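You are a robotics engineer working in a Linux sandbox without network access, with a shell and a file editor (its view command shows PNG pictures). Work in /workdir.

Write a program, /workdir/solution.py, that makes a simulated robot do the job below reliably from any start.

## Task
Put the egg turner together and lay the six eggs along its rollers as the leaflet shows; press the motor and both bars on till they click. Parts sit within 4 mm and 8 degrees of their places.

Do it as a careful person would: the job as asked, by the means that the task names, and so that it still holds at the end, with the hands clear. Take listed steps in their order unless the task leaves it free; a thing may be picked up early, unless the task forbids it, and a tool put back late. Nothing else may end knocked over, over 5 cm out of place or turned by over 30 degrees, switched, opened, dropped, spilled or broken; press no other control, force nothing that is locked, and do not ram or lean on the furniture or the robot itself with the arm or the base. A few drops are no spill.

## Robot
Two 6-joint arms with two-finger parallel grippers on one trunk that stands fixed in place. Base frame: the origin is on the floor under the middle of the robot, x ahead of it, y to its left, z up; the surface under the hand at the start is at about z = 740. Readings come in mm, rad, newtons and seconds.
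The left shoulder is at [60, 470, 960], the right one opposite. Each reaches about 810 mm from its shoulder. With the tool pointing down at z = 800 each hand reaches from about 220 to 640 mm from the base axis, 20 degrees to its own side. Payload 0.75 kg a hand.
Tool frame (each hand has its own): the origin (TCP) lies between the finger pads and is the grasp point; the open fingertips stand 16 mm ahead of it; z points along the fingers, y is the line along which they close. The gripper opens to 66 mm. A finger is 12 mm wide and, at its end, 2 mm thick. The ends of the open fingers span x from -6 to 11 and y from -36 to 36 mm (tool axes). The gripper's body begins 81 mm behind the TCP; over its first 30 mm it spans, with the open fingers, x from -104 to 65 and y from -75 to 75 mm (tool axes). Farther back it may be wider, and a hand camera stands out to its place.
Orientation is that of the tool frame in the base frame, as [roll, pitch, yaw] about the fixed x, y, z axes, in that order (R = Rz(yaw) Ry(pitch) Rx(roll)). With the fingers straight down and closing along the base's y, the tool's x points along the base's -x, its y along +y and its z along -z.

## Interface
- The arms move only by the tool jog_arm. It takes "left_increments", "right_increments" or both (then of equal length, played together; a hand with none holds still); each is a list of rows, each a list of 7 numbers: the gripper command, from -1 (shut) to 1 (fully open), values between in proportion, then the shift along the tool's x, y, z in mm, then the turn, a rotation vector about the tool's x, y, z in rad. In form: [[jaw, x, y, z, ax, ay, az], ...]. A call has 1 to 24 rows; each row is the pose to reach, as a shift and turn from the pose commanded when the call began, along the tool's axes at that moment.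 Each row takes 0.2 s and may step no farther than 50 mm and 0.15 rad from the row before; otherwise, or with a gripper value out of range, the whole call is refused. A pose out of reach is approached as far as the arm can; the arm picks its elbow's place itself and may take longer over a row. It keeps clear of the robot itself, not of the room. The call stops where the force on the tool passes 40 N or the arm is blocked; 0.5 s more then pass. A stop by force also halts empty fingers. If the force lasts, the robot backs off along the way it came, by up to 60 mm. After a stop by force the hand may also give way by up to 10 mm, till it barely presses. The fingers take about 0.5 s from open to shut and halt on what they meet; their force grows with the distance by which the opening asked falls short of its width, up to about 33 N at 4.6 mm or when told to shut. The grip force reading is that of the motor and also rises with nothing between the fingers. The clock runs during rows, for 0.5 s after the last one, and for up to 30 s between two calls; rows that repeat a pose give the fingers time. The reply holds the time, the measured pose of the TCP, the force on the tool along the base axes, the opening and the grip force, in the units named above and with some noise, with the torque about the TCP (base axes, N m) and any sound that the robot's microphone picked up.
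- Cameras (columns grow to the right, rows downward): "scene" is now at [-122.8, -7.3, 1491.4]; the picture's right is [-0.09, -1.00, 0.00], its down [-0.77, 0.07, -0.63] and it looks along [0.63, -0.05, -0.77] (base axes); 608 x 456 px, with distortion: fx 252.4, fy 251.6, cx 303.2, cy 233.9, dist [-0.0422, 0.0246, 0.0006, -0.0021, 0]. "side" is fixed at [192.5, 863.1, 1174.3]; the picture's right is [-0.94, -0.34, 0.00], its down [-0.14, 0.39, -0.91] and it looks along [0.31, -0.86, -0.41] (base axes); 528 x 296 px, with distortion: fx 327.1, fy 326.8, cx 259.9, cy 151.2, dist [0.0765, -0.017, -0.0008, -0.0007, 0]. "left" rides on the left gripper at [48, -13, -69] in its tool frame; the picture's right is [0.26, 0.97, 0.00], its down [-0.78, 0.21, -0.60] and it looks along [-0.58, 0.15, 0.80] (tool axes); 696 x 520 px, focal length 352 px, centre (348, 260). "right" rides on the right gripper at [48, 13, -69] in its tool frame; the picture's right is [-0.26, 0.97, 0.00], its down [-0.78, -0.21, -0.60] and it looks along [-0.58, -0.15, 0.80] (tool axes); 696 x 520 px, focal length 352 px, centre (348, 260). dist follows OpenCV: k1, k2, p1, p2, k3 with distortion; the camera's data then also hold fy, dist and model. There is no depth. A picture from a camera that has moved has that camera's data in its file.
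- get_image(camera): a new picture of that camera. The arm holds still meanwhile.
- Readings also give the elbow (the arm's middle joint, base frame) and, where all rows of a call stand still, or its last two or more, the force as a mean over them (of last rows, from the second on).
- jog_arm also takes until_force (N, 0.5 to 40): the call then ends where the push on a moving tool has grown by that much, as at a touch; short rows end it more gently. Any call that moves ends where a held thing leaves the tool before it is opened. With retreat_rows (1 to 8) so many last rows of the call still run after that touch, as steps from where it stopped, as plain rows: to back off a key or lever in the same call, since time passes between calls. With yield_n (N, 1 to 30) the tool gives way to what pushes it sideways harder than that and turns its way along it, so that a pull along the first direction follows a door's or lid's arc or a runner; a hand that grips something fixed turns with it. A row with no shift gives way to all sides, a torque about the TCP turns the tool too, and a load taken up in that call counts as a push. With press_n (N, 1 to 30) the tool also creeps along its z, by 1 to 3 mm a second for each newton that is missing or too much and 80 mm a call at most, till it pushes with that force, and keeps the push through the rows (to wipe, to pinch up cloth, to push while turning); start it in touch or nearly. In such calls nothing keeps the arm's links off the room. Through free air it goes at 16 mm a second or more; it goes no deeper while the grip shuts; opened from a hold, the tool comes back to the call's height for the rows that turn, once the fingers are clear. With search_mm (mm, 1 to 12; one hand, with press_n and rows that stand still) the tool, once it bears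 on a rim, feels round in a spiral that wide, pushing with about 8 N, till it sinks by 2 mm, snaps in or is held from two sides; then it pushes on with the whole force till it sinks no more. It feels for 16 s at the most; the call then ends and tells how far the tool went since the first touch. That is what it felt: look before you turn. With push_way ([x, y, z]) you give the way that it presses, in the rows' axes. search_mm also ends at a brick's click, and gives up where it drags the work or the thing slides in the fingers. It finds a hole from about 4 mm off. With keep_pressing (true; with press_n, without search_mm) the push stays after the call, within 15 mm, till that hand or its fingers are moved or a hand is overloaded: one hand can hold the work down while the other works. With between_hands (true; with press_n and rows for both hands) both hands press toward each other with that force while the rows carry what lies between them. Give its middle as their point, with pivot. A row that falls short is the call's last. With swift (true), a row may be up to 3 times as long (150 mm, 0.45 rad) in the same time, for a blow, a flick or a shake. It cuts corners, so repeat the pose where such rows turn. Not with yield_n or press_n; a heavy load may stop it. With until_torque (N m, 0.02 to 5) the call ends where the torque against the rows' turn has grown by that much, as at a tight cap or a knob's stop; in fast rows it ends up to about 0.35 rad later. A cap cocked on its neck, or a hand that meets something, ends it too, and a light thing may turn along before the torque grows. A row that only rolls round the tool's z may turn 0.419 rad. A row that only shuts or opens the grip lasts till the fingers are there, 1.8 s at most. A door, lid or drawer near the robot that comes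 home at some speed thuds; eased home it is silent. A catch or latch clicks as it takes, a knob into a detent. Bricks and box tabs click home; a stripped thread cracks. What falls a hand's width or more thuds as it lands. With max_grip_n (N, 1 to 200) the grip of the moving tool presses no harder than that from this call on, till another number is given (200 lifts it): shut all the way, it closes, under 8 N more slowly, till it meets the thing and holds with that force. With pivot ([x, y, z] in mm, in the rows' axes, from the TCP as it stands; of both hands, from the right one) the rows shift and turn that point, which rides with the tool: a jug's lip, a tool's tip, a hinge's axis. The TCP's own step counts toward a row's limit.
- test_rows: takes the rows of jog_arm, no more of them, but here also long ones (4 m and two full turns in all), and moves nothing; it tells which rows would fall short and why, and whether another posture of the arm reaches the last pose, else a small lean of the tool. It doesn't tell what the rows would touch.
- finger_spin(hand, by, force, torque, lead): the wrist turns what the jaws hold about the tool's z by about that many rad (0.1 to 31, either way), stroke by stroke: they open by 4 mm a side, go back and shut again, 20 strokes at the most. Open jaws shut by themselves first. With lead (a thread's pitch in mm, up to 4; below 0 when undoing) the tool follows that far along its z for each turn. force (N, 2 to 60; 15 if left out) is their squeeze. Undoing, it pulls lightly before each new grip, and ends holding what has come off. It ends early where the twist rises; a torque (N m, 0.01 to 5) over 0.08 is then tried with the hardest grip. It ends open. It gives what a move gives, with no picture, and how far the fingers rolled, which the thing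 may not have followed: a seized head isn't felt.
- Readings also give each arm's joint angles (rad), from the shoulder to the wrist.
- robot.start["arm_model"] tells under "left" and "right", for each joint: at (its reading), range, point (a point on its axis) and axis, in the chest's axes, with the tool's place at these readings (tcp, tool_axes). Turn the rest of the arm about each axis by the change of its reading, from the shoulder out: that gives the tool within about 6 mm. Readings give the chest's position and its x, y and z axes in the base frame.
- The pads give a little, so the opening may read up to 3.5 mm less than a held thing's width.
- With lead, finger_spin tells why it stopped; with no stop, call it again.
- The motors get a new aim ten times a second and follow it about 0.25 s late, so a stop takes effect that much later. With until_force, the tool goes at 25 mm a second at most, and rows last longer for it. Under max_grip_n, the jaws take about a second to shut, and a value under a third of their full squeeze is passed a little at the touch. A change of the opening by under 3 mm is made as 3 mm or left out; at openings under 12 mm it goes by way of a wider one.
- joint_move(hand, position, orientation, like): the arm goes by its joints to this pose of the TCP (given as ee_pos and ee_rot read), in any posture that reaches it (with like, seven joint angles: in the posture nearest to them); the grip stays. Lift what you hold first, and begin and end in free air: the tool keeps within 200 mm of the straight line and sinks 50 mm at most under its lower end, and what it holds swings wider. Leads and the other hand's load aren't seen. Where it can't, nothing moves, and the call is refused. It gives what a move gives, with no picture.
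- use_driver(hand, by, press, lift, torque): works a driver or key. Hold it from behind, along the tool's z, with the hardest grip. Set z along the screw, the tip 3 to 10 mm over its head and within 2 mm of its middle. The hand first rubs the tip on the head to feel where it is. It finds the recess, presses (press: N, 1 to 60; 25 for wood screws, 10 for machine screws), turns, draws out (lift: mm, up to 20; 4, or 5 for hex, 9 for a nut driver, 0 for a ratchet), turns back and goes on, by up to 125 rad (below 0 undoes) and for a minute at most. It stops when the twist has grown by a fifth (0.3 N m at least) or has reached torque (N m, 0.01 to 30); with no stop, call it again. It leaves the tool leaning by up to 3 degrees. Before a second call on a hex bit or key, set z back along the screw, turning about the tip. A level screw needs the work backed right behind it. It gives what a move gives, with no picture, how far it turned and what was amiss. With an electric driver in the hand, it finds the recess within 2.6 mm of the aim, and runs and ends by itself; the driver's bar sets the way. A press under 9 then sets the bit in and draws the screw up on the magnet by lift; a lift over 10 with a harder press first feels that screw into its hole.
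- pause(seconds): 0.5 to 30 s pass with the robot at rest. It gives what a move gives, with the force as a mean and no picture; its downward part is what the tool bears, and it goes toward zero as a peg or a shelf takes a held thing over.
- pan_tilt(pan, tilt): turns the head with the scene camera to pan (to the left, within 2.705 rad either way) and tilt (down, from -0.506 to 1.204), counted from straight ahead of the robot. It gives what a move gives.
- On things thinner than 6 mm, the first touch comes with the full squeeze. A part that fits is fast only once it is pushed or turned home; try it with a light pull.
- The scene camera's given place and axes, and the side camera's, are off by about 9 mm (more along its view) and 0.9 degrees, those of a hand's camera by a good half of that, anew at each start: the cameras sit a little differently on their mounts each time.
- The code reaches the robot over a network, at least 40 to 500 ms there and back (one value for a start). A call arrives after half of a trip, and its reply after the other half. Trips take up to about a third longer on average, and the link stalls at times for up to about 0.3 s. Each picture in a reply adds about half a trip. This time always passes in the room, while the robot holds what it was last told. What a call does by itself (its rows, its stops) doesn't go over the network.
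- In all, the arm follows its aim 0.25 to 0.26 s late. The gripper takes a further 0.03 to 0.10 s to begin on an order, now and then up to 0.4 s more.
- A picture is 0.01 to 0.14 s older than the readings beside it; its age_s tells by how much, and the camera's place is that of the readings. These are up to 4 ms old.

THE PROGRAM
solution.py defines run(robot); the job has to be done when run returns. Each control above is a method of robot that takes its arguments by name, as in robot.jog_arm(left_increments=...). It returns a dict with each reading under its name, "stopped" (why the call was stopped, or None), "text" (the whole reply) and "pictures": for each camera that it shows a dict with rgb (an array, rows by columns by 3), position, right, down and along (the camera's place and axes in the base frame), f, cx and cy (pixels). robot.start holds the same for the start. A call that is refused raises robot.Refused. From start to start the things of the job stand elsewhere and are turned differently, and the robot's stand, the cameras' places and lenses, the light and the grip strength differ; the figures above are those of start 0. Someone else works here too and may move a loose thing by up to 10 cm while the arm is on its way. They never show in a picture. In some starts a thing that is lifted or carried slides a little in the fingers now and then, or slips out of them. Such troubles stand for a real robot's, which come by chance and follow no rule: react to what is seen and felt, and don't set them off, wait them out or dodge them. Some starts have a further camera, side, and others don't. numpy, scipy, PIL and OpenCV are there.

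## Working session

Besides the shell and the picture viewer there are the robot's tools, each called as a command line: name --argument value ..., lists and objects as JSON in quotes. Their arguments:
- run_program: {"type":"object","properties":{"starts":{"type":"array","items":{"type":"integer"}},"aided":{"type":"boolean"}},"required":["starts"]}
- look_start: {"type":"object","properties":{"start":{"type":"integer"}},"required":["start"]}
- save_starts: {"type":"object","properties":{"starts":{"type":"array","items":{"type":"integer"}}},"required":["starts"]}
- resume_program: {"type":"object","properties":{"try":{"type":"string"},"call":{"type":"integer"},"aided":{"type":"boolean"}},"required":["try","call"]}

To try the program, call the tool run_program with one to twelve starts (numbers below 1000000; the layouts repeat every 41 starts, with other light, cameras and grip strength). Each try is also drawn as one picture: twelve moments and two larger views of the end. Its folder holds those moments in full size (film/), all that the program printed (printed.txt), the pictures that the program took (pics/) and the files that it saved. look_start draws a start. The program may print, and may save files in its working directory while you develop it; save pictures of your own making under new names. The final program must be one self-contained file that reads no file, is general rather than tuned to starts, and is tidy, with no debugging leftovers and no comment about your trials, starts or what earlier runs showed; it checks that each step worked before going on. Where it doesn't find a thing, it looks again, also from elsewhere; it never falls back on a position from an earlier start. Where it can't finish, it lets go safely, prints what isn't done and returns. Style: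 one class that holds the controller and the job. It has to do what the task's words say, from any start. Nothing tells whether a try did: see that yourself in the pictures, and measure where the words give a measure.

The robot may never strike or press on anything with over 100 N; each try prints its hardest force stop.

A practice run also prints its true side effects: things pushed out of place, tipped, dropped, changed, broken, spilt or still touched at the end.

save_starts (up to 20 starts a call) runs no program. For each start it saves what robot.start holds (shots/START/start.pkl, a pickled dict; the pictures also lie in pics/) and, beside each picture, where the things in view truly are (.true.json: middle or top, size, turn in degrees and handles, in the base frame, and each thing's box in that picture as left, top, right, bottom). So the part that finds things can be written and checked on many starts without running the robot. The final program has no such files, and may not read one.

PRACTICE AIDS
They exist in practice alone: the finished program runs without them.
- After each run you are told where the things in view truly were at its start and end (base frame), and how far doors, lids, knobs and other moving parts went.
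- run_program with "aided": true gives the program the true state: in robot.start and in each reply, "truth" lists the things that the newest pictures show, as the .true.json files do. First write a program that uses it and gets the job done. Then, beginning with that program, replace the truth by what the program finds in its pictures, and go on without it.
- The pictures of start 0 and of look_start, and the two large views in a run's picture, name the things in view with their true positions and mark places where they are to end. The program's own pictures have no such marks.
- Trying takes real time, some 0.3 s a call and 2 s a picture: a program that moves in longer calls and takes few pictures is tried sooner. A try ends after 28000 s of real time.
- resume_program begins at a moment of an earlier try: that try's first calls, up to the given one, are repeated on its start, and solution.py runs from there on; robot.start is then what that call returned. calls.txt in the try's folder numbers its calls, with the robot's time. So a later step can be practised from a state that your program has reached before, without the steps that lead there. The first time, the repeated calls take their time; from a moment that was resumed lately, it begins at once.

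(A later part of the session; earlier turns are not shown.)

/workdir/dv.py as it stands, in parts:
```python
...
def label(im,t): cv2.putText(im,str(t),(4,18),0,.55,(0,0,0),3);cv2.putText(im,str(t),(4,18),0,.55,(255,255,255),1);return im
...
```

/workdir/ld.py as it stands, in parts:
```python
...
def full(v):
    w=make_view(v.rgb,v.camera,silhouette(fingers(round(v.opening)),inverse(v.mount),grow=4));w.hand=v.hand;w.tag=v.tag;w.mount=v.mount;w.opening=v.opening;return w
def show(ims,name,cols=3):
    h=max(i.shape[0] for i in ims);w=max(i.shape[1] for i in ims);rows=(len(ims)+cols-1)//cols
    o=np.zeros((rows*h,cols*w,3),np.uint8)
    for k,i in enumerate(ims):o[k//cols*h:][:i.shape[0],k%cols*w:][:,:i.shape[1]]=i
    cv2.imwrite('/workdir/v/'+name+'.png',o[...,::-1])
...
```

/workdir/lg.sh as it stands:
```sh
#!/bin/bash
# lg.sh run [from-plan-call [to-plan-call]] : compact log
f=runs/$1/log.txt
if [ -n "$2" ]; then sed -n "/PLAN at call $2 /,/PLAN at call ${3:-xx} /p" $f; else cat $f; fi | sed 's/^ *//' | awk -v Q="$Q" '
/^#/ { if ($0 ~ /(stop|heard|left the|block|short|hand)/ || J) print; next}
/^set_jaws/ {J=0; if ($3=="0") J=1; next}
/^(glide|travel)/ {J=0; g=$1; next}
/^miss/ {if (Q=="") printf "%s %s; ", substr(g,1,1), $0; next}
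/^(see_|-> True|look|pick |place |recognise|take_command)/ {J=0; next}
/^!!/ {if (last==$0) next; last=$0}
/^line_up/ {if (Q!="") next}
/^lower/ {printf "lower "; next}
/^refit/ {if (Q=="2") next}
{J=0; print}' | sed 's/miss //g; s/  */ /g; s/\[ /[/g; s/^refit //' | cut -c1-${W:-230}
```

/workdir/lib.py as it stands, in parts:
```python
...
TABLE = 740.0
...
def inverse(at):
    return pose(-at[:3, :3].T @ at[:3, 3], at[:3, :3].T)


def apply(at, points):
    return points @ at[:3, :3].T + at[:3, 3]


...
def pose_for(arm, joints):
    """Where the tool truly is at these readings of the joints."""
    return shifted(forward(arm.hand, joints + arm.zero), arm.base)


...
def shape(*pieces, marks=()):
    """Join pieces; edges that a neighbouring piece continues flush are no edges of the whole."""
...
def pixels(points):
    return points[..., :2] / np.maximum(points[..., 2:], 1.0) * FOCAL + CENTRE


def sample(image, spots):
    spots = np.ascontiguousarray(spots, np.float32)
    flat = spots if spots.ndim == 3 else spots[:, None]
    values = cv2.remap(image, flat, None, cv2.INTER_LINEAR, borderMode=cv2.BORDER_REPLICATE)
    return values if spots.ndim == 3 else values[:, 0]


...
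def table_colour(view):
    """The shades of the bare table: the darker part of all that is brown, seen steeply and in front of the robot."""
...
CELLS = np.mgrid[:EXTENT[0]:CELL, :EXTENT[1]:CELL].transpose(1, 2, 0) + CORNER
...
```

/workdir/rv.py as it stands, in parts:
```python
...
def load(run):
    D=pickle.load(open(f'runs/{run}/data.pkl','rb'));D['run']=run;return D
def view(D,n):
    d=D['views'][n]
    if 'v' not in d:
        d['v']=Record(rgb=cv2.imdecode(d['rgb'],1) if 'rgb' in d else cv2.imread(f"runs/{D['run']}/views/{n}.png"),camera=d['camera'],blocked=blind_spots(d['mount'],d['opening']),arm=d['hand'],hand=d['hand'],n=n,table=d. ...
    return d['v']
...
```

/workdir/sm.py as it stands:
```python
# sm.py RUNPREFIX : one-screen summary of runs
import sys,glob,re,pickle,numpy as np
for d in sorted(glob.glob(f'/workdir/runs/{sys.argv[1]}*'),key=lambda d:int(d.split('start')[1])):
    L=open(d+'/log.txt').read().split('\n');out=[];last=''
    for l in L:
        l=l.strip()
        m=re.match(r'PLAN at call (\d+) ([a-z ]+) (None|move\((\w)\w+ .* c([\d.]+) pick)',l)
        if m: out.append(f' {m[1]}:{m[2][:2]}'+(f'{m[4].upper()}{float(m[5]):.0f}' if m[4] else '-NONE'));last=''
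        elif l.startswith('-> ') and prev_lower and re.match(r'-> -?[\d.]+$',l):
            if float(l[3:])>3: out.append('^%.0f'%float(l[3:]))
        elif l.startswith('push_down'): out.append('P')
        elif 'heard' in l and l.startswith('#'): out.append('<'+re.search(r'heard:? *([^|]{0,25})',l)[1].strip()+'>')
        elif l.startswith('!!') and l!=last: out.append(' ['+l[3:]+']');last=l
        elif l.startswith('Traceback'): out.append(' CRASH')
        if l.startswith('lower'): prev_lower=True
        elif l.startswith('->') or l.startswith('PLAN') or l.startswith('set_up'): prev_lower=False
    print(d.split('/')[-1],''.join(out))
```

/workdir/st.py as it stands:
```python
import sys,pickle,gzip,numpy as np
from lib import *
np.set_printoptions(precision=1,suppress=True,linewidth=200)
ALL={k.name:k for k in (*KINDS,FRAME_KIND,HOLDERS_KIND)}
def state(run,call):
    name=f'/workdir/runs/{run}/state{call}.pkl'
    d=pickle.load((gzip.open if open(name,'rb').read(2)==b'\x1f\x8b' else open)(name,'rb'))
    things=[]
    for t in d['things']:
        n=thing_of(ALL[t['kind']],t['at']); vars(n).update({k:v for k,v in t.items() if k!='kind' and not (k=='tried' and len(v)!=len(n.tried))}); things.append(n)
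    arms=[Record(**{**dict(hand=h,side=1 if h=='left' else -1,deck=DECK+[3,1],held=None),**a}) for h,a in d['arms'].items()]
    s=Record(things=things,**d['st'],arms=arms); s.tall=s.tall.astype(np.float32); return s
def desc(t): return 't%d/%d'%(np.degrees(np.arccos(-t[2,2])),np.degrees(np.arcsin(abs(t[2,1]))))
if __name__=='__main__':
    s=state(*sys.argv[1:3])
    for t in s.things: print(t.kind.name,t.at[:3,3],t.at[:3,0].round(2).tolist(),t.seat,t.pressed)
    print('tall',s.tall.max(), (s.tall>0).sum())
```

run_program --starts '[3,4,7,9,10,21,33,39]' --aided true

```text
start 3: the program ran to its end; ended at 2131 s after 966 calls; force stops 0; side effects: none; picture: runs/033_start3/film.png
truly, at the start (base frame, mm): egg roller middle [443.0, 247.0, 768.0], turned -90.0 degrees; egg roller middle [443.0, 198.0, 768.0], turned -90.0 degrees; egg roller middle [443.0, 151.0, 768.0], turned -90.0 degrees; egg roller middle [443.0, 102.0, 768.0], turned -90.0 degrees; idler gear middle [591.0, 59.0, 752.0], turned -14.0 degrees; idler gear middle [471.0, 338.0, 753.0], turned -160.0 degrees; idler gear middle [653.0, 287.0, 753.0], turned -168.0 degrees; dial thermometer middle [394.0, -271.0, 758.0], turned 0.0 degrees; pullet egg middle [468.0, -304.0, 768.0], turned -90.0 degrees; pullet egg middle [652.0, -189.0, 760.0], turned 23.0 degrees; pullet egg middle [432.0, -527.0, 760.0], turned 52.0 degrees; pullet egg middle [665.0, -281.0, 760.0], turned 105.0 degrees; pullet egg middle [414.0, -427.0, 760.0], turned -162.0 degrees; pullet egg middle [638.0, -480.0, 760.0], turned 139.0 degrees; turner motor middle [691.0, -390.0, 761.0], turned 8.0 degrees; wide gear bar middle [291.0, -126.0, 747.0], turned -95.0 degrees
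truly, at the end (base frame, mm): egg roller middle [450.0, -2.0, 768.0], turned -90.0 degrees; egg roller middle [447.0, -58.0, 768.0], turned -90.0 degrees; egg roller middle [447.0, -114.0, 768.0], turned -90.0 degrees; egg roller middle [448.0, -170.0, 768.0], turned -90.0 degrees; idler gear middle [524.0, -86.0, 768.0], turned -90.0 degrees; idler gear middle [524.0, -30.0, 768.0], turned 90.0 degrees; idler gear middle [524.0, -142.0, 768.0], turned -90.0 degrees; dial thermometer middle [561.0, -26.0, 769.0], turned 97.0 degrees; pullet egg middle [407.0, -30.0, 787.0], turned -90.0 degrees; pullet egg middle [407.0, -142.0, 787.0], turned -91.0 degrees; pullet egg middle [472.0, -30.0, 786.0], turned -90.0 degrees; pullet egg middle [408.0, -86.0, 786.0], turned -90.0 degrees; pullet egg middle [474.0, -86.0, 786.0], turned -90.0 degrees; pullet egg middle [473.0, -142.0, 786.0], turned -90.0 degrees; turner motor middle [547.0, -198.0, 769.0], turned -90.0 degrees; wide gear bar middle [524.0, -100.0, 792.0], turned 90.0 degrees
Trouble: the left arm cannot reach that far
Trouble: the idler gear did not stay where it was put
Trouble: the narrow bar is not where it was
Done.
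calls 966 views 200 t 2131.1 cpu 110 MB 352

start 4: the program ran to its end; ended at 2681 s after 1071 calls; force stops 0; side effects: none; picture: runs/033_start4/film.png
truly, at the start (base frame, mm): egg roller middle [444.0, 371.0, 758.0], turned 5.0 degrees; egg roller middle [443.0, 199.0, 768.0], turned -90.0 degrees; egg roller middle [443.0, 151.0, 768.0], turned -90.0 degrees; egg roller middle [443.0, 103.0, 768.0], turned -90.0 degrees; idler gear middle [624.0, -19.0, 753.0], turned 44.0 degrees; idler gear middle [583.0, 316.0, 753.0], turned -179.0 degrees; idler gear middle [647.0, 141.0, 753.0], turned 17.0 degrees; dial thermometer middle [293.0, -450.0, 758.0], turned 57.0 degrees; pullet egg middle [316.0, -357.0, 760.0], turned 28.0 degrees; pullet egg middle [637.0, -192.0, 760.0], turned 76.0 degrees; pullet egg middle [475.0, -550.0, 760.0], turned -81.0 degrees; pullet egg middle [769.0, -382.0, 760.0], turned -14.0 degrees; pullet egg middle [547.0, -370.0, 768.0], turned -90.0 degrees; pullet egg middle [635.0, -272.0, 760.0], turned 148.0 degrees; turner motor middle [410.0, -279.0, 762.0], turned 86.0 degrees; wide gear bar middle [288.0, -103.0, 747.0], turned -89.0 degrees
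truly, at the end (base frame, mm): egg roller middle [448.0, -2.0, 768.0], turned -90.0 degrees; egg roller middle [450.0, -58.0, 768.0], turned -90.0 degrees; egg roller middle [448.0, -114.0, 768.0], turned -90.0 degrees; egg roller middle [449.0, -171.0, 768.0], turned -90.0 degrees; idler gear middle [526.0, -86.0, 768.0], turned -90.0 degrees; idler gear middle [524.0, -31.0, 768.0], turned 90.0 degrees; idler gear middle [524.0, -142.0, 768.0], turned -90.0 degrees; dial thermometer middle [561.0, -27.0, 769.0], turned -61.0 degrees; pullet egg middle [473.0, -31.0, 786.0], turned -90.0 degrees; pullet egg middle [407.0, -143.0, 786.0], turned -90.0 degrees; pullet egg middle [407.0, -31.0, 786.0], turned -90.0 degrees; pullet egg middle [472.0, -143.0, 786.0], turned -90.0 degrees; pullet egg middle [474.0, -86.0, 786.0], turned -90.0 degrees; pullet egg middle [406.0, -86.0, 787.0], turned -90.0 degrees; turner motor middle [547.0, -199.0, 769.0], turned -90.0 degrees; wide gear bar middle [524.0, -101.0, 792.0], turned 90.0 degrees
Trouble: the roller is not where it was
Trouble: the roller slipped out of the fingers
Trouble: the motor slipped out of the fingers
Trouble: the thermometer is not where it was
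Done.
calls 1071 views 231 t 2681.2 cpu 129 MB 350

start 7: the program ran to its end; ended at 1927 s after 851 calls; force stops 0; side effects: none; picture: runs/033_start7/film.png
truly, at the start (base frame, mm): egg roller middle [443.0, 447.0, 768.0], turned -90.0 degrees; egg roller middle [443.0, 398.0, 768.0], turned -90.0 degrees; egg roller middle [443.0, 351.0, 768.0], turned -90.0 degrees; egg roller middle [443.0, 302.0, 768.0], turned -90.0 degrees; idler gear middle [620.0, 484.0, 752.0], turned 103.0 degrees; idler gear middle [315.0, 237.0, 752.0], turned 149.0 degrees; idler gear middle [644.0, 181.0, 753.0], turned -65.0 degrees; dial thermometer middle [394.0, -87.0, 758.0], turned 14.0 degrees; pullet egg middle [416.0, -236.0, 761.0], turned -90.0 degrees; pullet egg middle [466.0, -334.0, 759.0], turned 70.0 degrees; pullet egg middle [308.0, -94.0, 760.0], turned -12.0 degrees; pullet egg middle [608.0, -91.0, 760.0], turned 39.0 degrees; pullet egg middle [498.0, -116.0, 768.0], turned 86.0 degrees; pullet egg middle [639.0, -231.0, 760.0], turned 167.0 degrees; turner motor middle [385.0, -368.0, 761.0], turned 83.0 degrees; wide gear bar middle [278.0, 91.0, 747.0], turned -89.0 degrees
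truly, at the end (base frame, mm): egg roller middle [449.0, 86.0, 768.0], turned -90.0 degrees; egg roller middle [448.0, 142.0, 768.0], turned -90.0 degrees; egg roller middle [449.0, 29.0, 768.0], turned -90.0 degrees; egg roller middle [449.0, 198.0, 768.0], turned -90.0 degrees; idler gear middle [524.0, 170.0, 768.0], turned 89.0 degrees; idler gear middle [525.0, 114.0, 768.0], turned -90.0 degrees; idler gear middle [524.0, 58.0, 768.0], turned 89.0 degrees; dial thermometer middle [561.0, 174.0, 769.0], turned 76.0 degrees; pullet egg middle [407.0, 57.0, 786.0], turned -90.0 degrees; pullet egg middle [473.0, 114.0, 787.0], turned 90.0 degrees; pullet egg middle [473.0, 57.0, 786.0], turned -94.0 degrees; pullet egg middle [408.0, 114.0, 787.0], turned -90.0 degrees; pullet egg middle [474.0, 170.0, 786.0], turned -90.0 degrees; pullet egg middle [407.0, 170.0, 786.0], turned -90.0 degrees; turner motor middle [547.0, 2.0, 769.0], turned -90.0 degrees; wide gear bar middle [524.0, 100.0, 792.0], turned -90.0 degrees
Done.
calls 851 views 162 t 1926.9 cpu 94 MB 347

start 9: the program ran to its end; ended at 2049 s after 884 calls; force stops 0; side effects: none; picture: runs/033_start9/film.png
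truly, at the start (base frame, mm): egg roller middle [410.0, 398.0, 758.0], turned 30.0 degrees; egg roller middle [393.0, 248.0, 768.0], turned -90.0 degrees; egg roller middle [393.0, 201.0, 768.0], turned -90.0 degrees; egg roller middle [393.0, 152.0, 768.0], turned -90.0 degrees; idler gear middle [288.0, 329.0, 753.0], turned 37.0 degrees; idler gear middle [612.0, 178.0, 752.0], turned -121.0 degrees; idler gear middle [596.0, 78.0, 753.0], turned -122.0 degrees; dial thermometer middle [427.0, -236.0, 771.0], turned -41.0 degrees; pullet egg middle [599.0, -364.0, 760.0], turned -119.0 degrees; pullet egg middle [268.0, -473.0, 760.0], turned -107.0 degrees; pullet egg middle [517.0, -385.0, 768.0], turned -69.0 degrees; pullet egg middle [623.0, -196.0, 760.0], turned -171.0 degrees; pullet egg middle [588.0, -17.0, 760.0], turned 147.0 degrees; pullet egg middle [250.0, -254.0, 760.0], turned -121.0 degrees; turner motor middle [347.0, -312.0, 761.0], turned 83.0 degrees; wide gear bar middle [264.0, -69.0, 747.0], turned -89.0 degrees
truly, at the end (base frame, mm): egg roller middle [399.0, -64.0, 768.0], turned -90.0 degrees; egg roller middle [398.0, 48.0, 768.0], turned -90.0 degrees; egg roller middle [398.0, -8.0, 768.0], turned -90.0 degrees; egg roller middle [398.0, -120.0, 768.0], turned -90.0 degrees; idler gear middle [475.0, -91.0, 768.0], turned -90.0 degrees; idler gear middle [475.0, -36.0, 768.0], turned 89.0 degrees; idler gear middle [474.0, 20.0, 768.0], turned -90.0 degrees; dial thermometer middle [511.0, 24.0, 769.0], turned -154.0 degrees; pullet egg middle [423.0, 20.0, 787.0], turned -90.0 degrees; pullet egg middle [357.0, -92.0, 786.0], turned -90.0 degrees; pullet egg middle [357.0, 21.0, 786.0], turned -90.0 degrees; pullet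 egg middle [424.0, -36.0, 786.0], turned -90.0 degrees; pullet egg middle [357.0, -36.0, 786.0], turned -90.0 degrees; pullet egg middle [424.0, -92.0, 786.0], turned -89.0 degrees; turner motor middle [497.0, -148.0, 769.0], turned -90.0 degrees; wide gear bar middle [474.0, -50.0, 792.0], turned -90.0 degrees
Trouble: the idler gear is not where it was
Trouble: the egg is not where it was
Done.
calls 884 views 187 t 2049.2 cpu 105 MB 363

start 10: the program ran to its end; ended at 2203 s after 909 calls; force stops 0; side effects: none; picture: runs/033_start10/film.png
truly, at the start (base frame, mm): egg roller middle [393.0, 247.0, 768.0], turned -90.0 degrees; egg roller middle [500.0, 358.0, 758.0], turned 63.0 degrees; egg roller middle [393.0, 151.0, 768.0], turned -90.0 degrees; egg roller middle [393.0, 102.0, 768.0], turned -90.0 degrees; idler gear middle [585.0, -43.0, 753.0], turned 169.0 degrees; idler gear middle [603.0, 240.0, 753.0], turned 110.0 degrees; idler gear middle [581.0, 34.0, 753.0], turned -84.0 degrees; dial thermometer middle [273.0, -375.0, 758.0], turned 12.0 degrees; pullet egg middle [310.0, -538.0, 760.0], turned -53.0 degrees; pullet egg middle [600.0, -202.0, 760.0], turned 22.0 degrees; pullet egg middle [633.0, -480.0, 760.0], turned 86.0 degrees; pullet egg middle [467.0, -537.0, 760.0], turned 61.0 degrees; pullet egg middle [582.0, -308.0, 760.0], turned -74.0 degrees; pullet egg middle [457.0, -430.0, 768.0], turned 0.0 degrees; turner motor middle [277.0, -301.0, 761.0], turned -7.0 degrees; wide gear bar middle [260.0, -106.0, 747.0], turned -87.0 degrees
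truly, at the end (base frame, mm): egg roller middle [397.0, -1.0, 768.0], turned -90.0 degrees; egg roller middle [398.0, -58.0, 768.0], turned -90.0 degrees; egg roller middle [398.0, -114.0, 768.0], turned -90.0 degrees; egg roller middle [398.0, -170.0, 768.0], turned -90.0 degrees; idler gear middle [475.0, -86.0, 768.0], turned 90.0 degrees; idler gear middle [474.0, -30.0, 768.0], turned 90.0 degrees; idler gear middle [473.0, -142.0, 768.0], turned 90.0 degrees; dial thermometer middle [512.0, -26.0, 769.0], turned 87.0 degrees; pullet egg middle [423.0, -86.0, 787.0], turned -90.0 degrees; pullet egg middle [355.0, -142.0, 786.0], turned -90.0 degrees; pullet egg middle [422.0, -142.0, 786.0], turned -90.0 degrees; pullet egg middle [357.0, -30.0, 786.0], turned -90.0 degrees; pullet egg middle [357.0, -86.0, 787.0], turned -90.0 degrees; pullet egg middle [423.0, -30.0, 786.0], turned -90.0 degrees; turner motor middle [497.0, -198.0, 769.0], turned -91.0 degrees; wide gear bar middle [474.0, -100.0, 792.0], turned -90.0 degrees
Trouble: the fingers met something beside the idler gear
Trouble: the thermometer is not where it was
Trouble: no thermometer is seen that can be reached
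Done.
calls 909 views 175 t 2202.8 cpu 94 MB 348

start 21: the program ran to its end; ended at 1867 s after 863 calls; force stops 0; side effects: none; picture: runs/033_start21/film.png
truly, at the start (base frame, mm): egg roller middle [435.0, 445.0, 762.0], turned -8.0 degrees; egg roller middle [393.0, 298.0, 768.0], turned -90.0 degrees; egg roller middle [393.0, 251.0, 768.0], turned -90.0 degrees; egg roller middle [393.0, 202.0, 768.0], turned -90.0 degrees; idler gear middle [368.0, 393.0, 753.0], turned 135.0 degrees; idler gear middle [570.0, 152.0, 753.0], turned -178.0 degrees; idler gear middle [583.0, -67.0, 753.0], turned -105.0 degrees; dial thermometer middle [488.0, -278.0, 766.0], turned 90.0 degrees; pullet egg middle [291.0, -455.0, 760.0], turned 32.0 degrees; pullet egg middle [335.0, -208.0, 759.0], turned 12.0 degrees; pullet egg middle [586.0, -169.0, 760.0], turned 80.0 degrees; pullet egg middle [569.0, -385.0, 760.0], turned 167.0 degrees; pullet egg middle [495.0, -438.0, 760.0], turned -179.0 degrees; pullet egg middle [496.0, -336.0, 768.0], turned -90.0 degrees; turner motor middle [291.0, -223.0, 761.0], turned 63.0 degrees; wide gear bar middle [247.0, -29.0, 747.0], turned -99.0 degrees
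truly, at the end (base frame, mm): egg roller middle [398.0, -71.0, 768.0], turned -90.0 degrees; egg roller middle [397.0, -14.0, 768.0], turned -90.0 degrees; egg roller middle [399.0, 42.0, 768.0], turned -90.0 degrees; egg roller middle [399.0, 98.0, 768.0], turned -90.0 degrees; idler gear middle [474.0, -43.0, 768.0], turned -90.0 degrees; idler gear middle [475.0, 14.0, 768.0], turned 90.0 degrees; idler gear middle [473.0, 70.0, 768.0], turned -89.0 degrees; dial thermometer middle [511.0, 74.0, 769.0], turned 40.0 degrees; pullet egg middle [424.0, 14.0, 787.0], turned -90.0 degrees; pullet egg middle [423.0, 70.0, 786.0], turned 90.0 degrees; pullet egg middle [357.0, -42.0, 786.0], turned -90.0 degrees; pullet egg middle [423.0, -42.0, 786.0], turned -90.0 degrees; pullet egg middle [357.0, 70.0, 786.0], turned -90.0 degrees; pullet egg middle [357.0, 14.0, 786.0], turned -90.0 degrees; turner motor middle [497.0, -98.0, 769.0], turned -90.0 degrees; wide gear bar middle [474.0, 0.0, 792.0], turned -90.0 degrees
Trouble: the wide bar is not where it was
Done.
calls 863 views 173 t 1866.5 cpu 89 MB 351

start 33: the program ran to its end; ended at 2027 s after 941 calls; force stops 0; side effects: none; picture: runs/033_start33/film.png
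truly, at the start (base frame, mm): egg roller middle [393.0, 397.0, 768.0], turned -90.0 degrees; egg roller middle [393.0, 348.0, 768.0], turned -90.0 degrees; egg roller middle [393.0, 301.0, 768.0], turned -90.0 degrees; egg roller middle [393.0, 252.0, 768.0], turned -90.0 degrees; idler gear middle [358.0, 449.0, 752.0], turned -180.0 degrees; idler gear middle [527.0, 453.0, 753.0], turned 57.0 degrees; idler gear middle [583.0, 190.0, 753.0], turned -136.0 degrees; dial thermometer middle [289.0, -364.0, 758.0], turned -102.0 degrees; pullet egg middle [490.0, -384.0, 760.0], turned 18.0 degrees; pullet egg middle [636.0, -296.0, 760.0], turned -142.0 degrees; pullet egg middle [356.0, -259.0, 760.0], turned 44.0 degrees; pullet egg middle [577.0, 24.0, 760.0], turned -154.0 degrees; pullet egg middle [310.0, -169.0, 760.0], turned 144.0 degrees; pullet egg middle [367.0, -395.0, 760.0], turned 157.0 degrees; turner motor middle [580.0, -119.0, 761.0], turned 149.0 degrees; wide gear bar middle [250.0, 24.0, 747.0], turned 83.0 degrees
truly, at the end (base frame, mm): egg roller middle [397.0, 92.0, 768.0], turned -90.0 degrees; egg roller middle [399.0, 148.0, 768.0], turned -90.0 degrees; egg roller middle [397.0, -20.0, 768.0], turned -90.0 degrees; egg roller middle [398.0, 36.0, 768.0], turned -90.0 degrees; idler gear middle [475.0, 120.0, 768.0], turned 90.0 degrees; idler gear middle [475.0, 8.0, 768.0], turned -90.0 degrees; idler gear middle [473.0, 64.0, 768.0], turned 90.0 degrees; dial thermometer middle [511.0, 124.0, 769.0], turned 79.0 degrees; pullet egg middle [356.0, 64.0, 787.0], turned -90.0 degrees; pullet egg middle [357.0, 8.0, 786.0], turned -90.0 degrees; pullet egg middle [422.0, 8.0, 786.0], turned -90.0 degrees; pullet egg middle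 [358.0, 120.0, 786.0], turned -90.0 degrees; pullet egg middle [423.0, 120.0, 786.0], turned -90.0 degrees; pullet egg middle [421.0, 64.0, 787.0], turned -90.0 degrees; turner motor middle [497.0, -48.0, 769.0], turned -90.0 degrees; wide gear bar middle [474.0, 50.0, 792.0], turned 90.0 degrees
Trouble: the frame is not where it was
Trouble: the thermometer is not where it was
Done.
calls 941 views 192 t 2027.0 cpu 100 MB 348

start 39: the program ran to its end; ended at 1954 s after 884 calls; force stops 0; side effects: none; picture: runs/033_start39/film.png
truly, at the start (base frame, mm): egg roller middle [470.0, 351.0, 758.0], turned -117.0 degrees; egg roller middle [393.0, 198.0, 768.0], turned -90.0 degrees; egg roller middle [393.0, 151.0, 768.0], turned -90.0 degrees; egg roller middle [393.0, 102.0, 768.0], turned -90.0 degrees; idler gear middle [583.0, 4.0, 753.0], turned 35.0 degrees; idler gear middle [581.0, 179.0, 753.0], turned -127.0 degrees; idler gear middle [344.0, 334.0, 753.0], turned 110.0 degrees; dial thermometer middle [327.0, -530.0, 758.0], turned -31.0 degrees; pullet egg middle [580.0, -308.0, 760.0], turned -2.0 degrees; pullet egg middle [694.0, -391.0, 760.0], turned -7.0 degrees; pullet egg middle [314.0, -297.0, 760.0], turned -138.0 degrees; pullet egg middle [434.0, -514.0, 760.0], turned -87.0 degrees; pullet egg middle [458.0, -430.0, 768.0], turned -154.0 degrees; pullet egg middle [580.0, -228.0, 760.0], turned -77.0 degrees; turner motor middle [511.0, -553.0, 761.0], turned -25.0 degrees; wide gear bar middle [243.0, -214.0, 747.0], turned -88.0 degrees
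truly, at the end (base frame, mm): egg roller middle [399.0, -2.0, 768.0], turned -90.0 degrees; egg roller middle [399.0, -58.0, 768.0], turned -90.0 degrees; egg roller middle [397.0, -114.0, 768.0], turned -90.0 degrees; egg roller middle [399.0, -171.0, 768.0], turned -90.0 degrees; idler gear middle [474.0, -142.0, 768.0], turned -90.0 degrees; idler gear middle [475.0, -30.0, 768.0], turned -91.0 degrees; idler gear middle [474.0, -86.0, 768.0], turned 89.0 degrees; dial thermometer middle [511.0, -26.0, 769.0], turned -144.0 degrees; pullet egg middle [424.0, -142.0, 786.0], turned -90.0 degrees; pullet egg middle [357.0, -142.0, 786.0], turned -90.0 degrees; pullet egg middle [423.0, -86.0, 787.0], turned -90.0 degrees; pullet egg middle [357.0, -30.0, 786.0], turned -90.0 degrees; pullet egg middle [423.0, -30.0, 786.0], turned -90.0 degrees; pullet egg middle [358.0, -86.0, 787.0], turned -90.0 degrees; turner motor middle [497.0, -198.0, 769.0], turned -91.0 degrees; wide gear bar middle [474.0, -100.0, 792.0], turned -90.0 degrees
Trouble: the thermometer slipped out of the fingers
Trouble: no thermometer is seen that can be reached
Done.
calls 884 views 176 t 1954.0 cpu 89 MB 351
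```

```bash
cd /workdir && python sm.py 033 && ls runs/033_start7 | grep -v state | head -20; ls runs/033_start7/film | head -30; python - <<'EOF'
import pickle,glob
for d in sorted(glob.glob('/workdir/runs/033*')):
    D=pickle.load(open(d+'/data.pkl','rb'));T=D['views'][-1]['truth']
    print(d[-10:],[(t['yaw'],t['tilt']) for t in T if 'pullet' in t['name']])
print(T[0])
EOF
```

```text
033_start3  62:idL18 [the left arm cannot reach that far] [STEP Trouble the left arm cannot reach that far] 75:idL23 102:idL3 131:idL7 159:idR1 189:idL8 [the idler gear did not stay where it was put] [STEP Lost the idler gear did not stay where it was put] 292:idR0 333:roR3 360:roR9 381:roL4 410:roL2 439:roL1 475:moR8 500:moR0P<snap> 559:wiR1P<snap> 611:naL1 [the narrow bar is not where it was] [STEP Lost the narrow bar is not where it was] 659:naL1 691:naR0P<snap> 724:thR3 771:egR1 801:egR0 830:egR0 860:egR1 890:egR2 920:egR4
033_start4  62:idR6 93:idL3 125:idL9 155:idR0 197:roR3 223:roR9 247:roL4 [the roller is not where it was] [STEP Lost the roller is not where it was] 325:roL4 [the roller slipped out of the fingers] [STEP Lost the roller slipped out of the fingers] 380:roL4 411:roL2 440:roL1 480:moR1 [the motor slipped out of the fingers] [STEP Lost the motor slipped out of the fingers] 566:moR0P<snap> 621:wiR1P<snap> 677:naL6P<snap> 738:thR24 743:thR12 [the thermometer is not where it was] [STEP Lost the thermometer is not where it was] 790:thR3^6 823:thR12 840:egR19 872:egR1 902:egR0 932:egR0 964:egR0 993:egR1 1021:egR2
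033_start7  62:idL2 92:idL4 119:idL4 155:roL1 184:roL0 211:roL0 237:roL0 273:moR17 302:moL9^4P^4<snap> 357:wiL1P<snap> 410:naL0P<snap> 466:thL2 506:egL3 542:egR3 578:egL9 611:egR3 645:egR8 672:egL2 704:egR10 740:egL2 775:egR9 806:egL2
033_start9  65:idL4 96:idL5 125:idL4 [the idler gear is not where it was] [STEP Lost the idler gear is not where it was] 203:idL4 238:roL3 266:roL1 295:roL1 321:roL0 359:moR0P<snap> 415:wiR1P<snap> 469:naL6P<snap> 530:thR4 571:egR1 600:egL2 632:egR0 664:egR2 691:egR9 720:egR1 746:egR10 [the egg is not where it was] [STEP Lost the egg is not where it was] 797:egR0 837:egR0
033_start10  65:idL4^32^31 [the fingers met something beside the idler gear] [STEP Trouble the fingers met something beside the idler gear] 102:idR4 139:idL3 171:idL9 202:idR0 244:roR2 276:roL2 308:roL1 337:roL1 378:moR0P<snap> 430:wiR0P<snap> 484:naL3P<snap> 545:thL12 [the thermometer is not where it was] [STEP Lost the thermometer is not where it was] 593:th-NONE [STEP Lost no thermometer is seen that can be reached] 635:thR2^3 662:thR3 679:egR0 707:egR1 734:egR0 769:egR0 799:egR0 830:egR1 861:egR1
033_start21  63:idL2 94:idL1 127:idR4 175:roL2 207:roL1 234:roL0 260:roL0 295:moR0P<snap> 350:wiL2 [the wide bar is not where it was] [STEP Lost the wide bar is not where it was] 433:wiL8 464:wiL1^10P^3<snap> 521:naL4^9P<snap> 583:thR15 615:thL1 656:egR4 686:egR2 717:egR1 748:egR0 782:egR0 814:egR1
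033_start33  67:idL1 101:idL1 132:idL4 170:roL1 200:roL0 228:roL0 258:roL0 294:moR4 [the frame is not where it was] [STEP Lost the frame is not where it was] 407:moR1P<snap> 462:wiL2^9P<snap> 519:naL0P<snap> 572:thL3 [the thermometer is not where it was] [STEP Lost the thermometer is not where it was] 623:thR10 651:thL0 695:egL3 730:egL4 767:egL8 796:egR3 829:egR2 860:egR1 894:egR1
033_start39  62:idR2 87:idR10 112:idL3 142:idL3 182:roR2 209:roL3 238:roL1 266:roL1 304:moR0P<snap> 359:wiR4^10^11P<snap> 427:naL2^9P<snap> 497:thR2 [the thermometer slipped out of the fingers] [STEP Lost the thermometer slipped out of the fingers] 556:thR15 561:th-NONE [STEP Lost no thermometer is seen that can be reached] 604:thR14 630:thR5^10^3 678:egR0 708:egR0 741:egR0 773:egR0 804:egR0 834:egR1
calls.txt
data.pkl
film
film.png
log.txt
pics
printed.txt
solution.py
views
00_0s.png
01_66s.png
02_110s.png
03_200s.png
04_322s.png
05_454s.png
06_696s.png
07_913s.png
08_1130s.png
09_1395s.png
10_1631s.png
11_1927s.png
33_start10 [(-90.0, 10), (-90.0, 8), (-90.0, 12), (-90.0, 8), (-90.0, 9), (-90.0, 9)]
33_start21 [(-90.0, 16), (90.0, 105), (-90.0, 12), (-90.0, 5), (-90.0, 7), (-90.0, 14)]
033_start3 [(-90.0, 3), (-91.0, 27), (-90.0, 13), (-90.0, 9), (-90.0, 11), (-90.0, 12)]
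33_start33 [(-90.0, 7), (-90.0, 12), (-90.0, 7), (-90.0, 10), (-90.0, 31), (-90.0, 5)]
33_start39 [(-90.0, 8), (-90.0, 9), (-90.0, 4), (-90.0, 2), (-90.0, 9), (-90.0, 4)]
033_start4 [(-90.0, 11), (-90.0, 4), (-90.0, 11), (-90.0, 11), (-90.0, 10), (-90.0, 6)]
033_start7 [(-90.0, 11), (90.0, 142), (-94.0, 34), (-90.0, 32), (-90.0, 10), (-90.0, 7)]
033_start9 [(-90.0, 19), (-90.0, 3), (-90.0, 15), (-90.0, 6), (-90.0, 13), (-89.0, 12)]
{'name': 'egg roller', 'centre': [399.0, -64.0, 768.0], 'size': [36.0, 180.0, 36.0], 'yaw': -90.0, 'tilt': 2, 'foot_top_z': [749.0, 787.0]}
```

```bash
cd /workdir && Q=1 W=170 ./lg.sh 033_start3 62 102 | head -60
```

```text
PLAN at call 62 idler gear move(left idler gear[593.6 59.7 755. ] [498.8 419.9 753.4] g7 c17.8 pick6.1 o39 place1.4 l0.5) seatNone 2.3s
F0 idler gear V23 s0.67 n102 [0.8 -1.4 -3.6] [4.2 -2.4 7.4]
F1 idler gear V23 s0.71 n100 [0. -0. -0.3] [2.5 -0.3 -0.2]
-> False
SEEN True idler gear[594. 58.8 752.9] x [-0.08, -0.65, -0.75] seat None TRUE [591, 59, 752] yaw -14 tilt 49
F2 idler gear V24 s0.78 n109 [0.1 1.4 -0.9] [-1.5 0.3 -15.6]
-> False
SEEN True idler gear[593.7 59.9 752.9] x [-0.26, -0.6, -0.75] seat None TRUE [591, 59, 752] yaw -14 tilt 49
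!! the left arm cannot reach that far
!! STEP Trouble the left arm cannot reach that far 
PLAN at call 75 idler gear move(left idler gear[593.7 59.9 752.9] [498.8 419.9 753.4] g5 c23.1 pick10.6 o38 place2.2 l0.5) seatNone 2.3s
F3 idler gear V25 s0.77 n102 [0.8 -2. -1.8] [0.7 -0.3 3.4]
F4 idler gear V25 s0.77 n102 [0.8 -2. -1.8] [0.7 -0.3 3.4]
-> False
SEEN True idler gear[594.5 57.9 751.1] x [-0.22, -0.61, -0.76] seat None TRUE [591, 59, 752] yaw -14 tilt 49
F5 idler gear V26 s0.74 n200 [-0.3 0.6 0.6] [-0.3 0.1 0.1]
-> False
SEEN True idler gear[594.1 59.2 752.9] x [-0.22, -0.62, -0.75] seat None TRUE [591, 59, 752] yaw -14 tilt 49
lower -> -0.48
#87 jog_arm l 1 F [-0.3 0.2 1.2] w 25.5 30.3 
F6 idler gear V27 s0.68 n67 [0.3 -1. -0.3] [-0.3 0. -0.1]
F7 idler gear V28 s0.70 n70 [0.3 -0.1 0.2] [-0.1 -0. -0. ]
lower -> 1.04
F8 idler gear V29 s0.61 n57 [-0. 3.4 -2.5] [-2.5 -0. -7.2]
-> False
SEEN True idler gear[498.4 426.4 753.6] x [0.06, 1.0, -0.04] seat None TRUE [495, 426, 753] yaw 1 tilt 49
PLAN at call 102 idler gear move(left idler gear[473.3 337.9 754.9] [527. -29.8 768. ] g1 c3.2 pick0.0 o23 place3.2 l8.5) seat2 0.5s
```

```bash
cd /workdir && W=170 ./lg.sh 033_start10 65 102 | head -40
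```

```text
PLAN at call 65 idler gear move(left idler gear[605.3 240.5 753.3] [475.9 -86.5 768. ] g0 c3.7 pick0.9 o24 place2.8 l8.5) seat1 0.6s
t [-0.6 -0.7 0.8] [2. -3.2 -2.5]; t [0. -0.7 0.4] [1.4 -2.2 -2.5]; g [-0.9 0.5 -1.3] [-0.9 -0.6 0. ]; refit F0 idler gear V24 s0.93 n98 [-0.8 0.1 -1.2] [-0.6 1.5 -0.8]
F1 idler gear V24 s0.96 n98 [-0. -0. -0.1] [-0.1 0.2 0. ]
-> False
SEEN True idler gear[604.1 240.8 753.4] x [-0.94, -0.34, -0.0] seat None TRUE [603, 240, 753] yaw 110 tilt 0
t [0.1 1.2 4.3] [-0.6 -11.7 -3. ]; g [4.9 0. 10.8] [1.2 -30.6 -12.1]; refit F2 idler gear V25 s0.89 n192 [-0.5 -0.8 -2.1] [-1.1 3. -1. ]
-> False
SEEN True idler gear[604.2 240.7 753.4] x [-0.94, -0.34, 0.0] seat None TRUE [603, 240, 753] yaw 110 tilt 0
line_up left <[598.8 255.9 783.1] t37> [[3.5 0. 16. ]] 1.00 (t=216)
g [6.6 -0.6 14.8] [-0.2 -41.9 -10.8]; g [7.1 -0.9 16.3] [-3.3 -45.2 -13. ]; g [7.1 -0.6 17.6] [-0.9 -46. -14.7]; g [7.7 -0.8 19.2] [-4. -52.7 -13.5]; g [4.9 -0.4 9.4] [3.
line_up left <[598.8 255.9 783.1] t37> [[3.5 0. 16. ]] 1.00 (t=244)
g [4.7 -0.9 13.5] [-0.7 -53.9 -31.3]; g [6.8 -1.2 15.4] [2. -48.6 -23.6]; g [6.6 -1.2 16.7] [0.1 -49.3 -22.7]; g [5.8 -1. 18. ] [0.9 -52. -27.4]; g [0.7 -0.8 8. ] [3.2 -3
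!! the fingers met something beside the idler gear
!! STEP Trouble the fingers met something beside the idler gear 
PLAN at call 102 idler gear move(right idler gear[587.2 -43.6 753.3] [475.9 -86.5 768. ] g1 c3.7 pick3.4 o23 place0.3 l4.0) seat1 0.5s
```

```bash
cd /workdir && sed -n '/PLAN at call 65 /,/PLAN at call 102 /p' runs/033_start10/log.txt | sed 's/  */ /g' | cut -c1-150 | head -48; python rv.py 033_start10 V24 V25
```

```text
PLAN at call 65 idler gear move(left idler gear[605.3 240.5 753.3] [475.9 -86.5 768. ] g0 c3.7 pick0.9 o24 place2.8 l8.5) seat1 0.6s
pick move(left idler gear[605.3 240.5 753.3] [475.9 -86.5 768. ] g0 c3.7 pick0.9 o24 place2.8 l8.5) seat1 (t=163)
 set_jaws left 66.00 (t=163)
 #66 jog_arm l 1 F [ 0.6 0.3 -0. ] w 66.0 0.1 
 travel right <[ 300. -500. 990.] t0> (t=190)
 #67 jog_arm r 13 F [ 4.7 -0.4 0.8] w 66.0 0.0 
 #68 jog_arm r 12 F [ 5.2 -1.1 0.6] w 66.0 0.2 
 miss [-0.6 -0.7 0.8] [ 2. -3.2 -2.5]
 travel left <[587.5 278.2 865. ] t30> (t=196)
 #69 jog_arm l 21 F [-5.9 1. -0.9] w 66.0 0.0 
 #70 jog_arm l 21 F [-5.4 1.1 1.2] w 66.0 0.0 
 miss [ 0. -0.7 0.4] [ 1.4 -2.2 -2.5]
 glide left <[587.5 278.2 818.2] t30> (t=206)
 #71 jog_arm l 9 F [ 2.8 -0.5 2.3] w 66.0 0.1 
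 miss [-0.9 0.5 -1.3] [-0.9 -0.6 0. ]
 look V24
 recognise idler gear[605.3 240.5 753.3] V24 (t=209)
 refit F0 idler gear V24 s0.93 n98 [-0.8 0.1 -1.2] [-0.6 1.5 -0.8]
 see_part idler gear[603.6 240.2 751.8] [V24] 6 
 refit F1 idler gear V24 s0.96 n98 [-0. -0. -0.1] [-0.1 0.2 0. ]
 see_idler_seat idler gear[604.1 240.8 753.4] <[603.6 240.2 751.8] t177> V24 
 -> False
 -> True
 SEEN True idler gear[604.1 240.8 753.4] x [-0.94, -0.34, -0.0] seat None TRUE [603, 240, 753] yaw 110 tilt 0
 -> True
 travel left <[598.6 256.1 799.7] t37> (t=209)
 #73 jog_arm l 7 F [-11.2 2. 5.5] w 66.0 0.1 
 miss [0.1 1.2 4.3] [ -0.6 -11.7 -3. ]
 glide left <[598.6 256.1 792.1] t37> (t=212)
 #74 jog_arm l 6 F [-10.5 2.5 11.5] w 66.0 0.1 
 miss [ 4.9 0. 10.8] [ 1.2 -30.6 -12.1]
 look V25
 see_part idler gear[604.1 240.8 753.4] [V24,V25] 2 (t=214)
 refit F2 idler gear V25 s0.89 n192 [-0.5 -0.8 -2.1] [-1.1 3. -1. ]
 see_idler_seat idler gear[604.2 240.7 753.4] <[604.1 240.8 753.4] t179> V25 
 -> False
 -> True
 SEEN True idler gear[604.2 240.7 753.4] x [-0.94, -0.34, 0.0] seat None TRUE [603, 240, 753] yaw 110 tilt 0
 set_jaws left 23.00 (t=214)
 #76 jog_arm l 1 F [-10.1 3. 10.9] w 23.1 0.1 
 line_up left <[598.8 255.9 783.1] t37> [[ 3.5 0. 16. ]] 1.00 (t=216)
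 glide left <[598.8 255.9 787.6] t37> 
 #77 jog_arm l 7 F [-3.9 3.5 16. ] w 23.1 0.1 
 miss [ 6.6 -0.6 14.8] [ -0.2 -41.9 -10.8]
 glide left <[598.8 255.9 786.1] t37> 
 #78 jog_arm l 7 F [-2.6 1.6 18.1] w 23.1 0.0 
 miss [ 7.1 -0.9 16.3] [ -3.3 -45.2 -13. ]
 glide left <[598.8 255.9 784.6] t37> 
```

View /workdir/v/a.png

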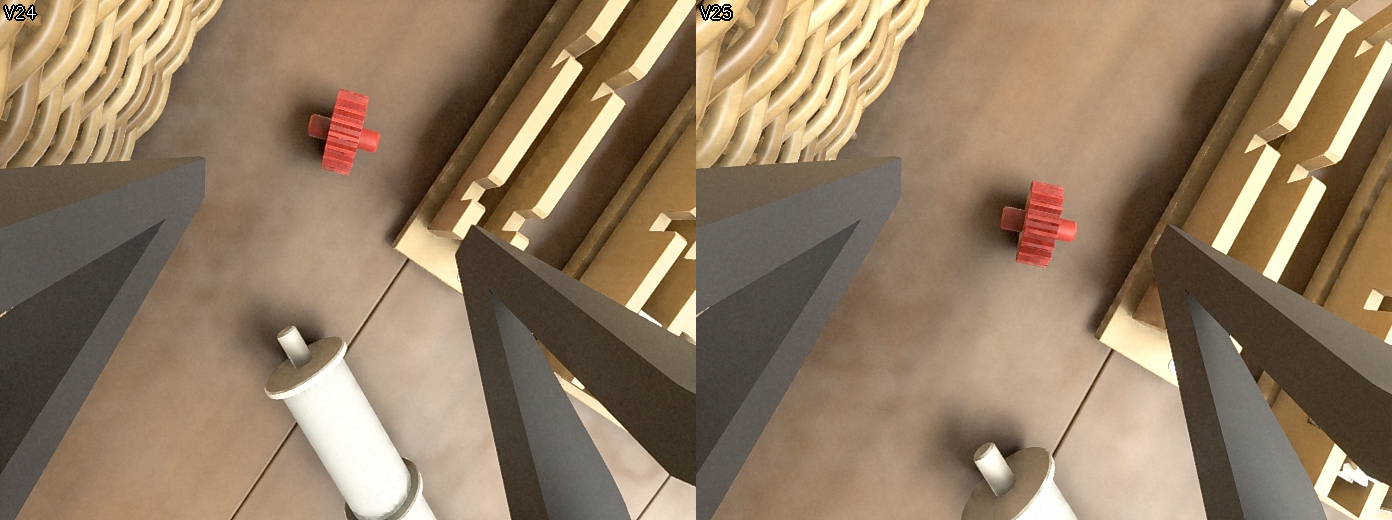

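```bash
cd /workdir && cat > tm.py <<'EOF'
from st import *
from ld import show
import rv
ims=[]
for a in sys.argv[1:]:
    run,call=a.split('@');s=state(run,call);D=rv.load(run)
    vs=[rv.view(D,n) for n in range(len(D['views'])) if D['views'][n]['call']<=int(call) and not D['views'][n]['things']][-12:]
    for v in vs:
        arm=[x for x in s.arms if x.hand==v.hand][0];d=D['views'][v.n];v.camera=pose_for(arm,d['read'])@arm.mount;v.table=table_colour(v)
    places=np.dstack([CELLS,np.full(CELLS.shape[:2],TABLE)]).astype(np.float32);tot,w=0,1e-3
    for v in vs:
        ah=apply(inverse(v.camera).astype(np.float32),places);sp=pixels(ah);wt=(sample(v.blocked,sp)==0)*((v.camera[2,3]-TABLE)/np.linalg.norm(ah,axis=2))**8
        tot=tot+wt[...,None]*sample(v.rgb,sp);w=w+wt
    im=(255*np.clip(tot/w[...,None]/255,0,1)**.7).astype(np.uint8)
    for lvl,c in((1,(255,0,0)),(130,(0,0,255))):
        cs=cv2.findContours((s.tall>lvl).astype(np.uint8),cv2.RETR_LIST,cv2.CHAIN_APPROX_NONE)[0];im=np.ascontiguousarray(im);cv2.drawContours(im,cs,-1,c,1)
    ims.append(rv.label(np.ascontiguousarray(im[::-1,::-1][:330,100:-100]),a))
show(ims,'a',2)
EOF
python tm.py 033_start10@65 033_start3@62 033_start4@62 033_start7@62 033_start9@65 033_start21@63 033_start33@67 033_start39@62
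```

```text
(no output)
```

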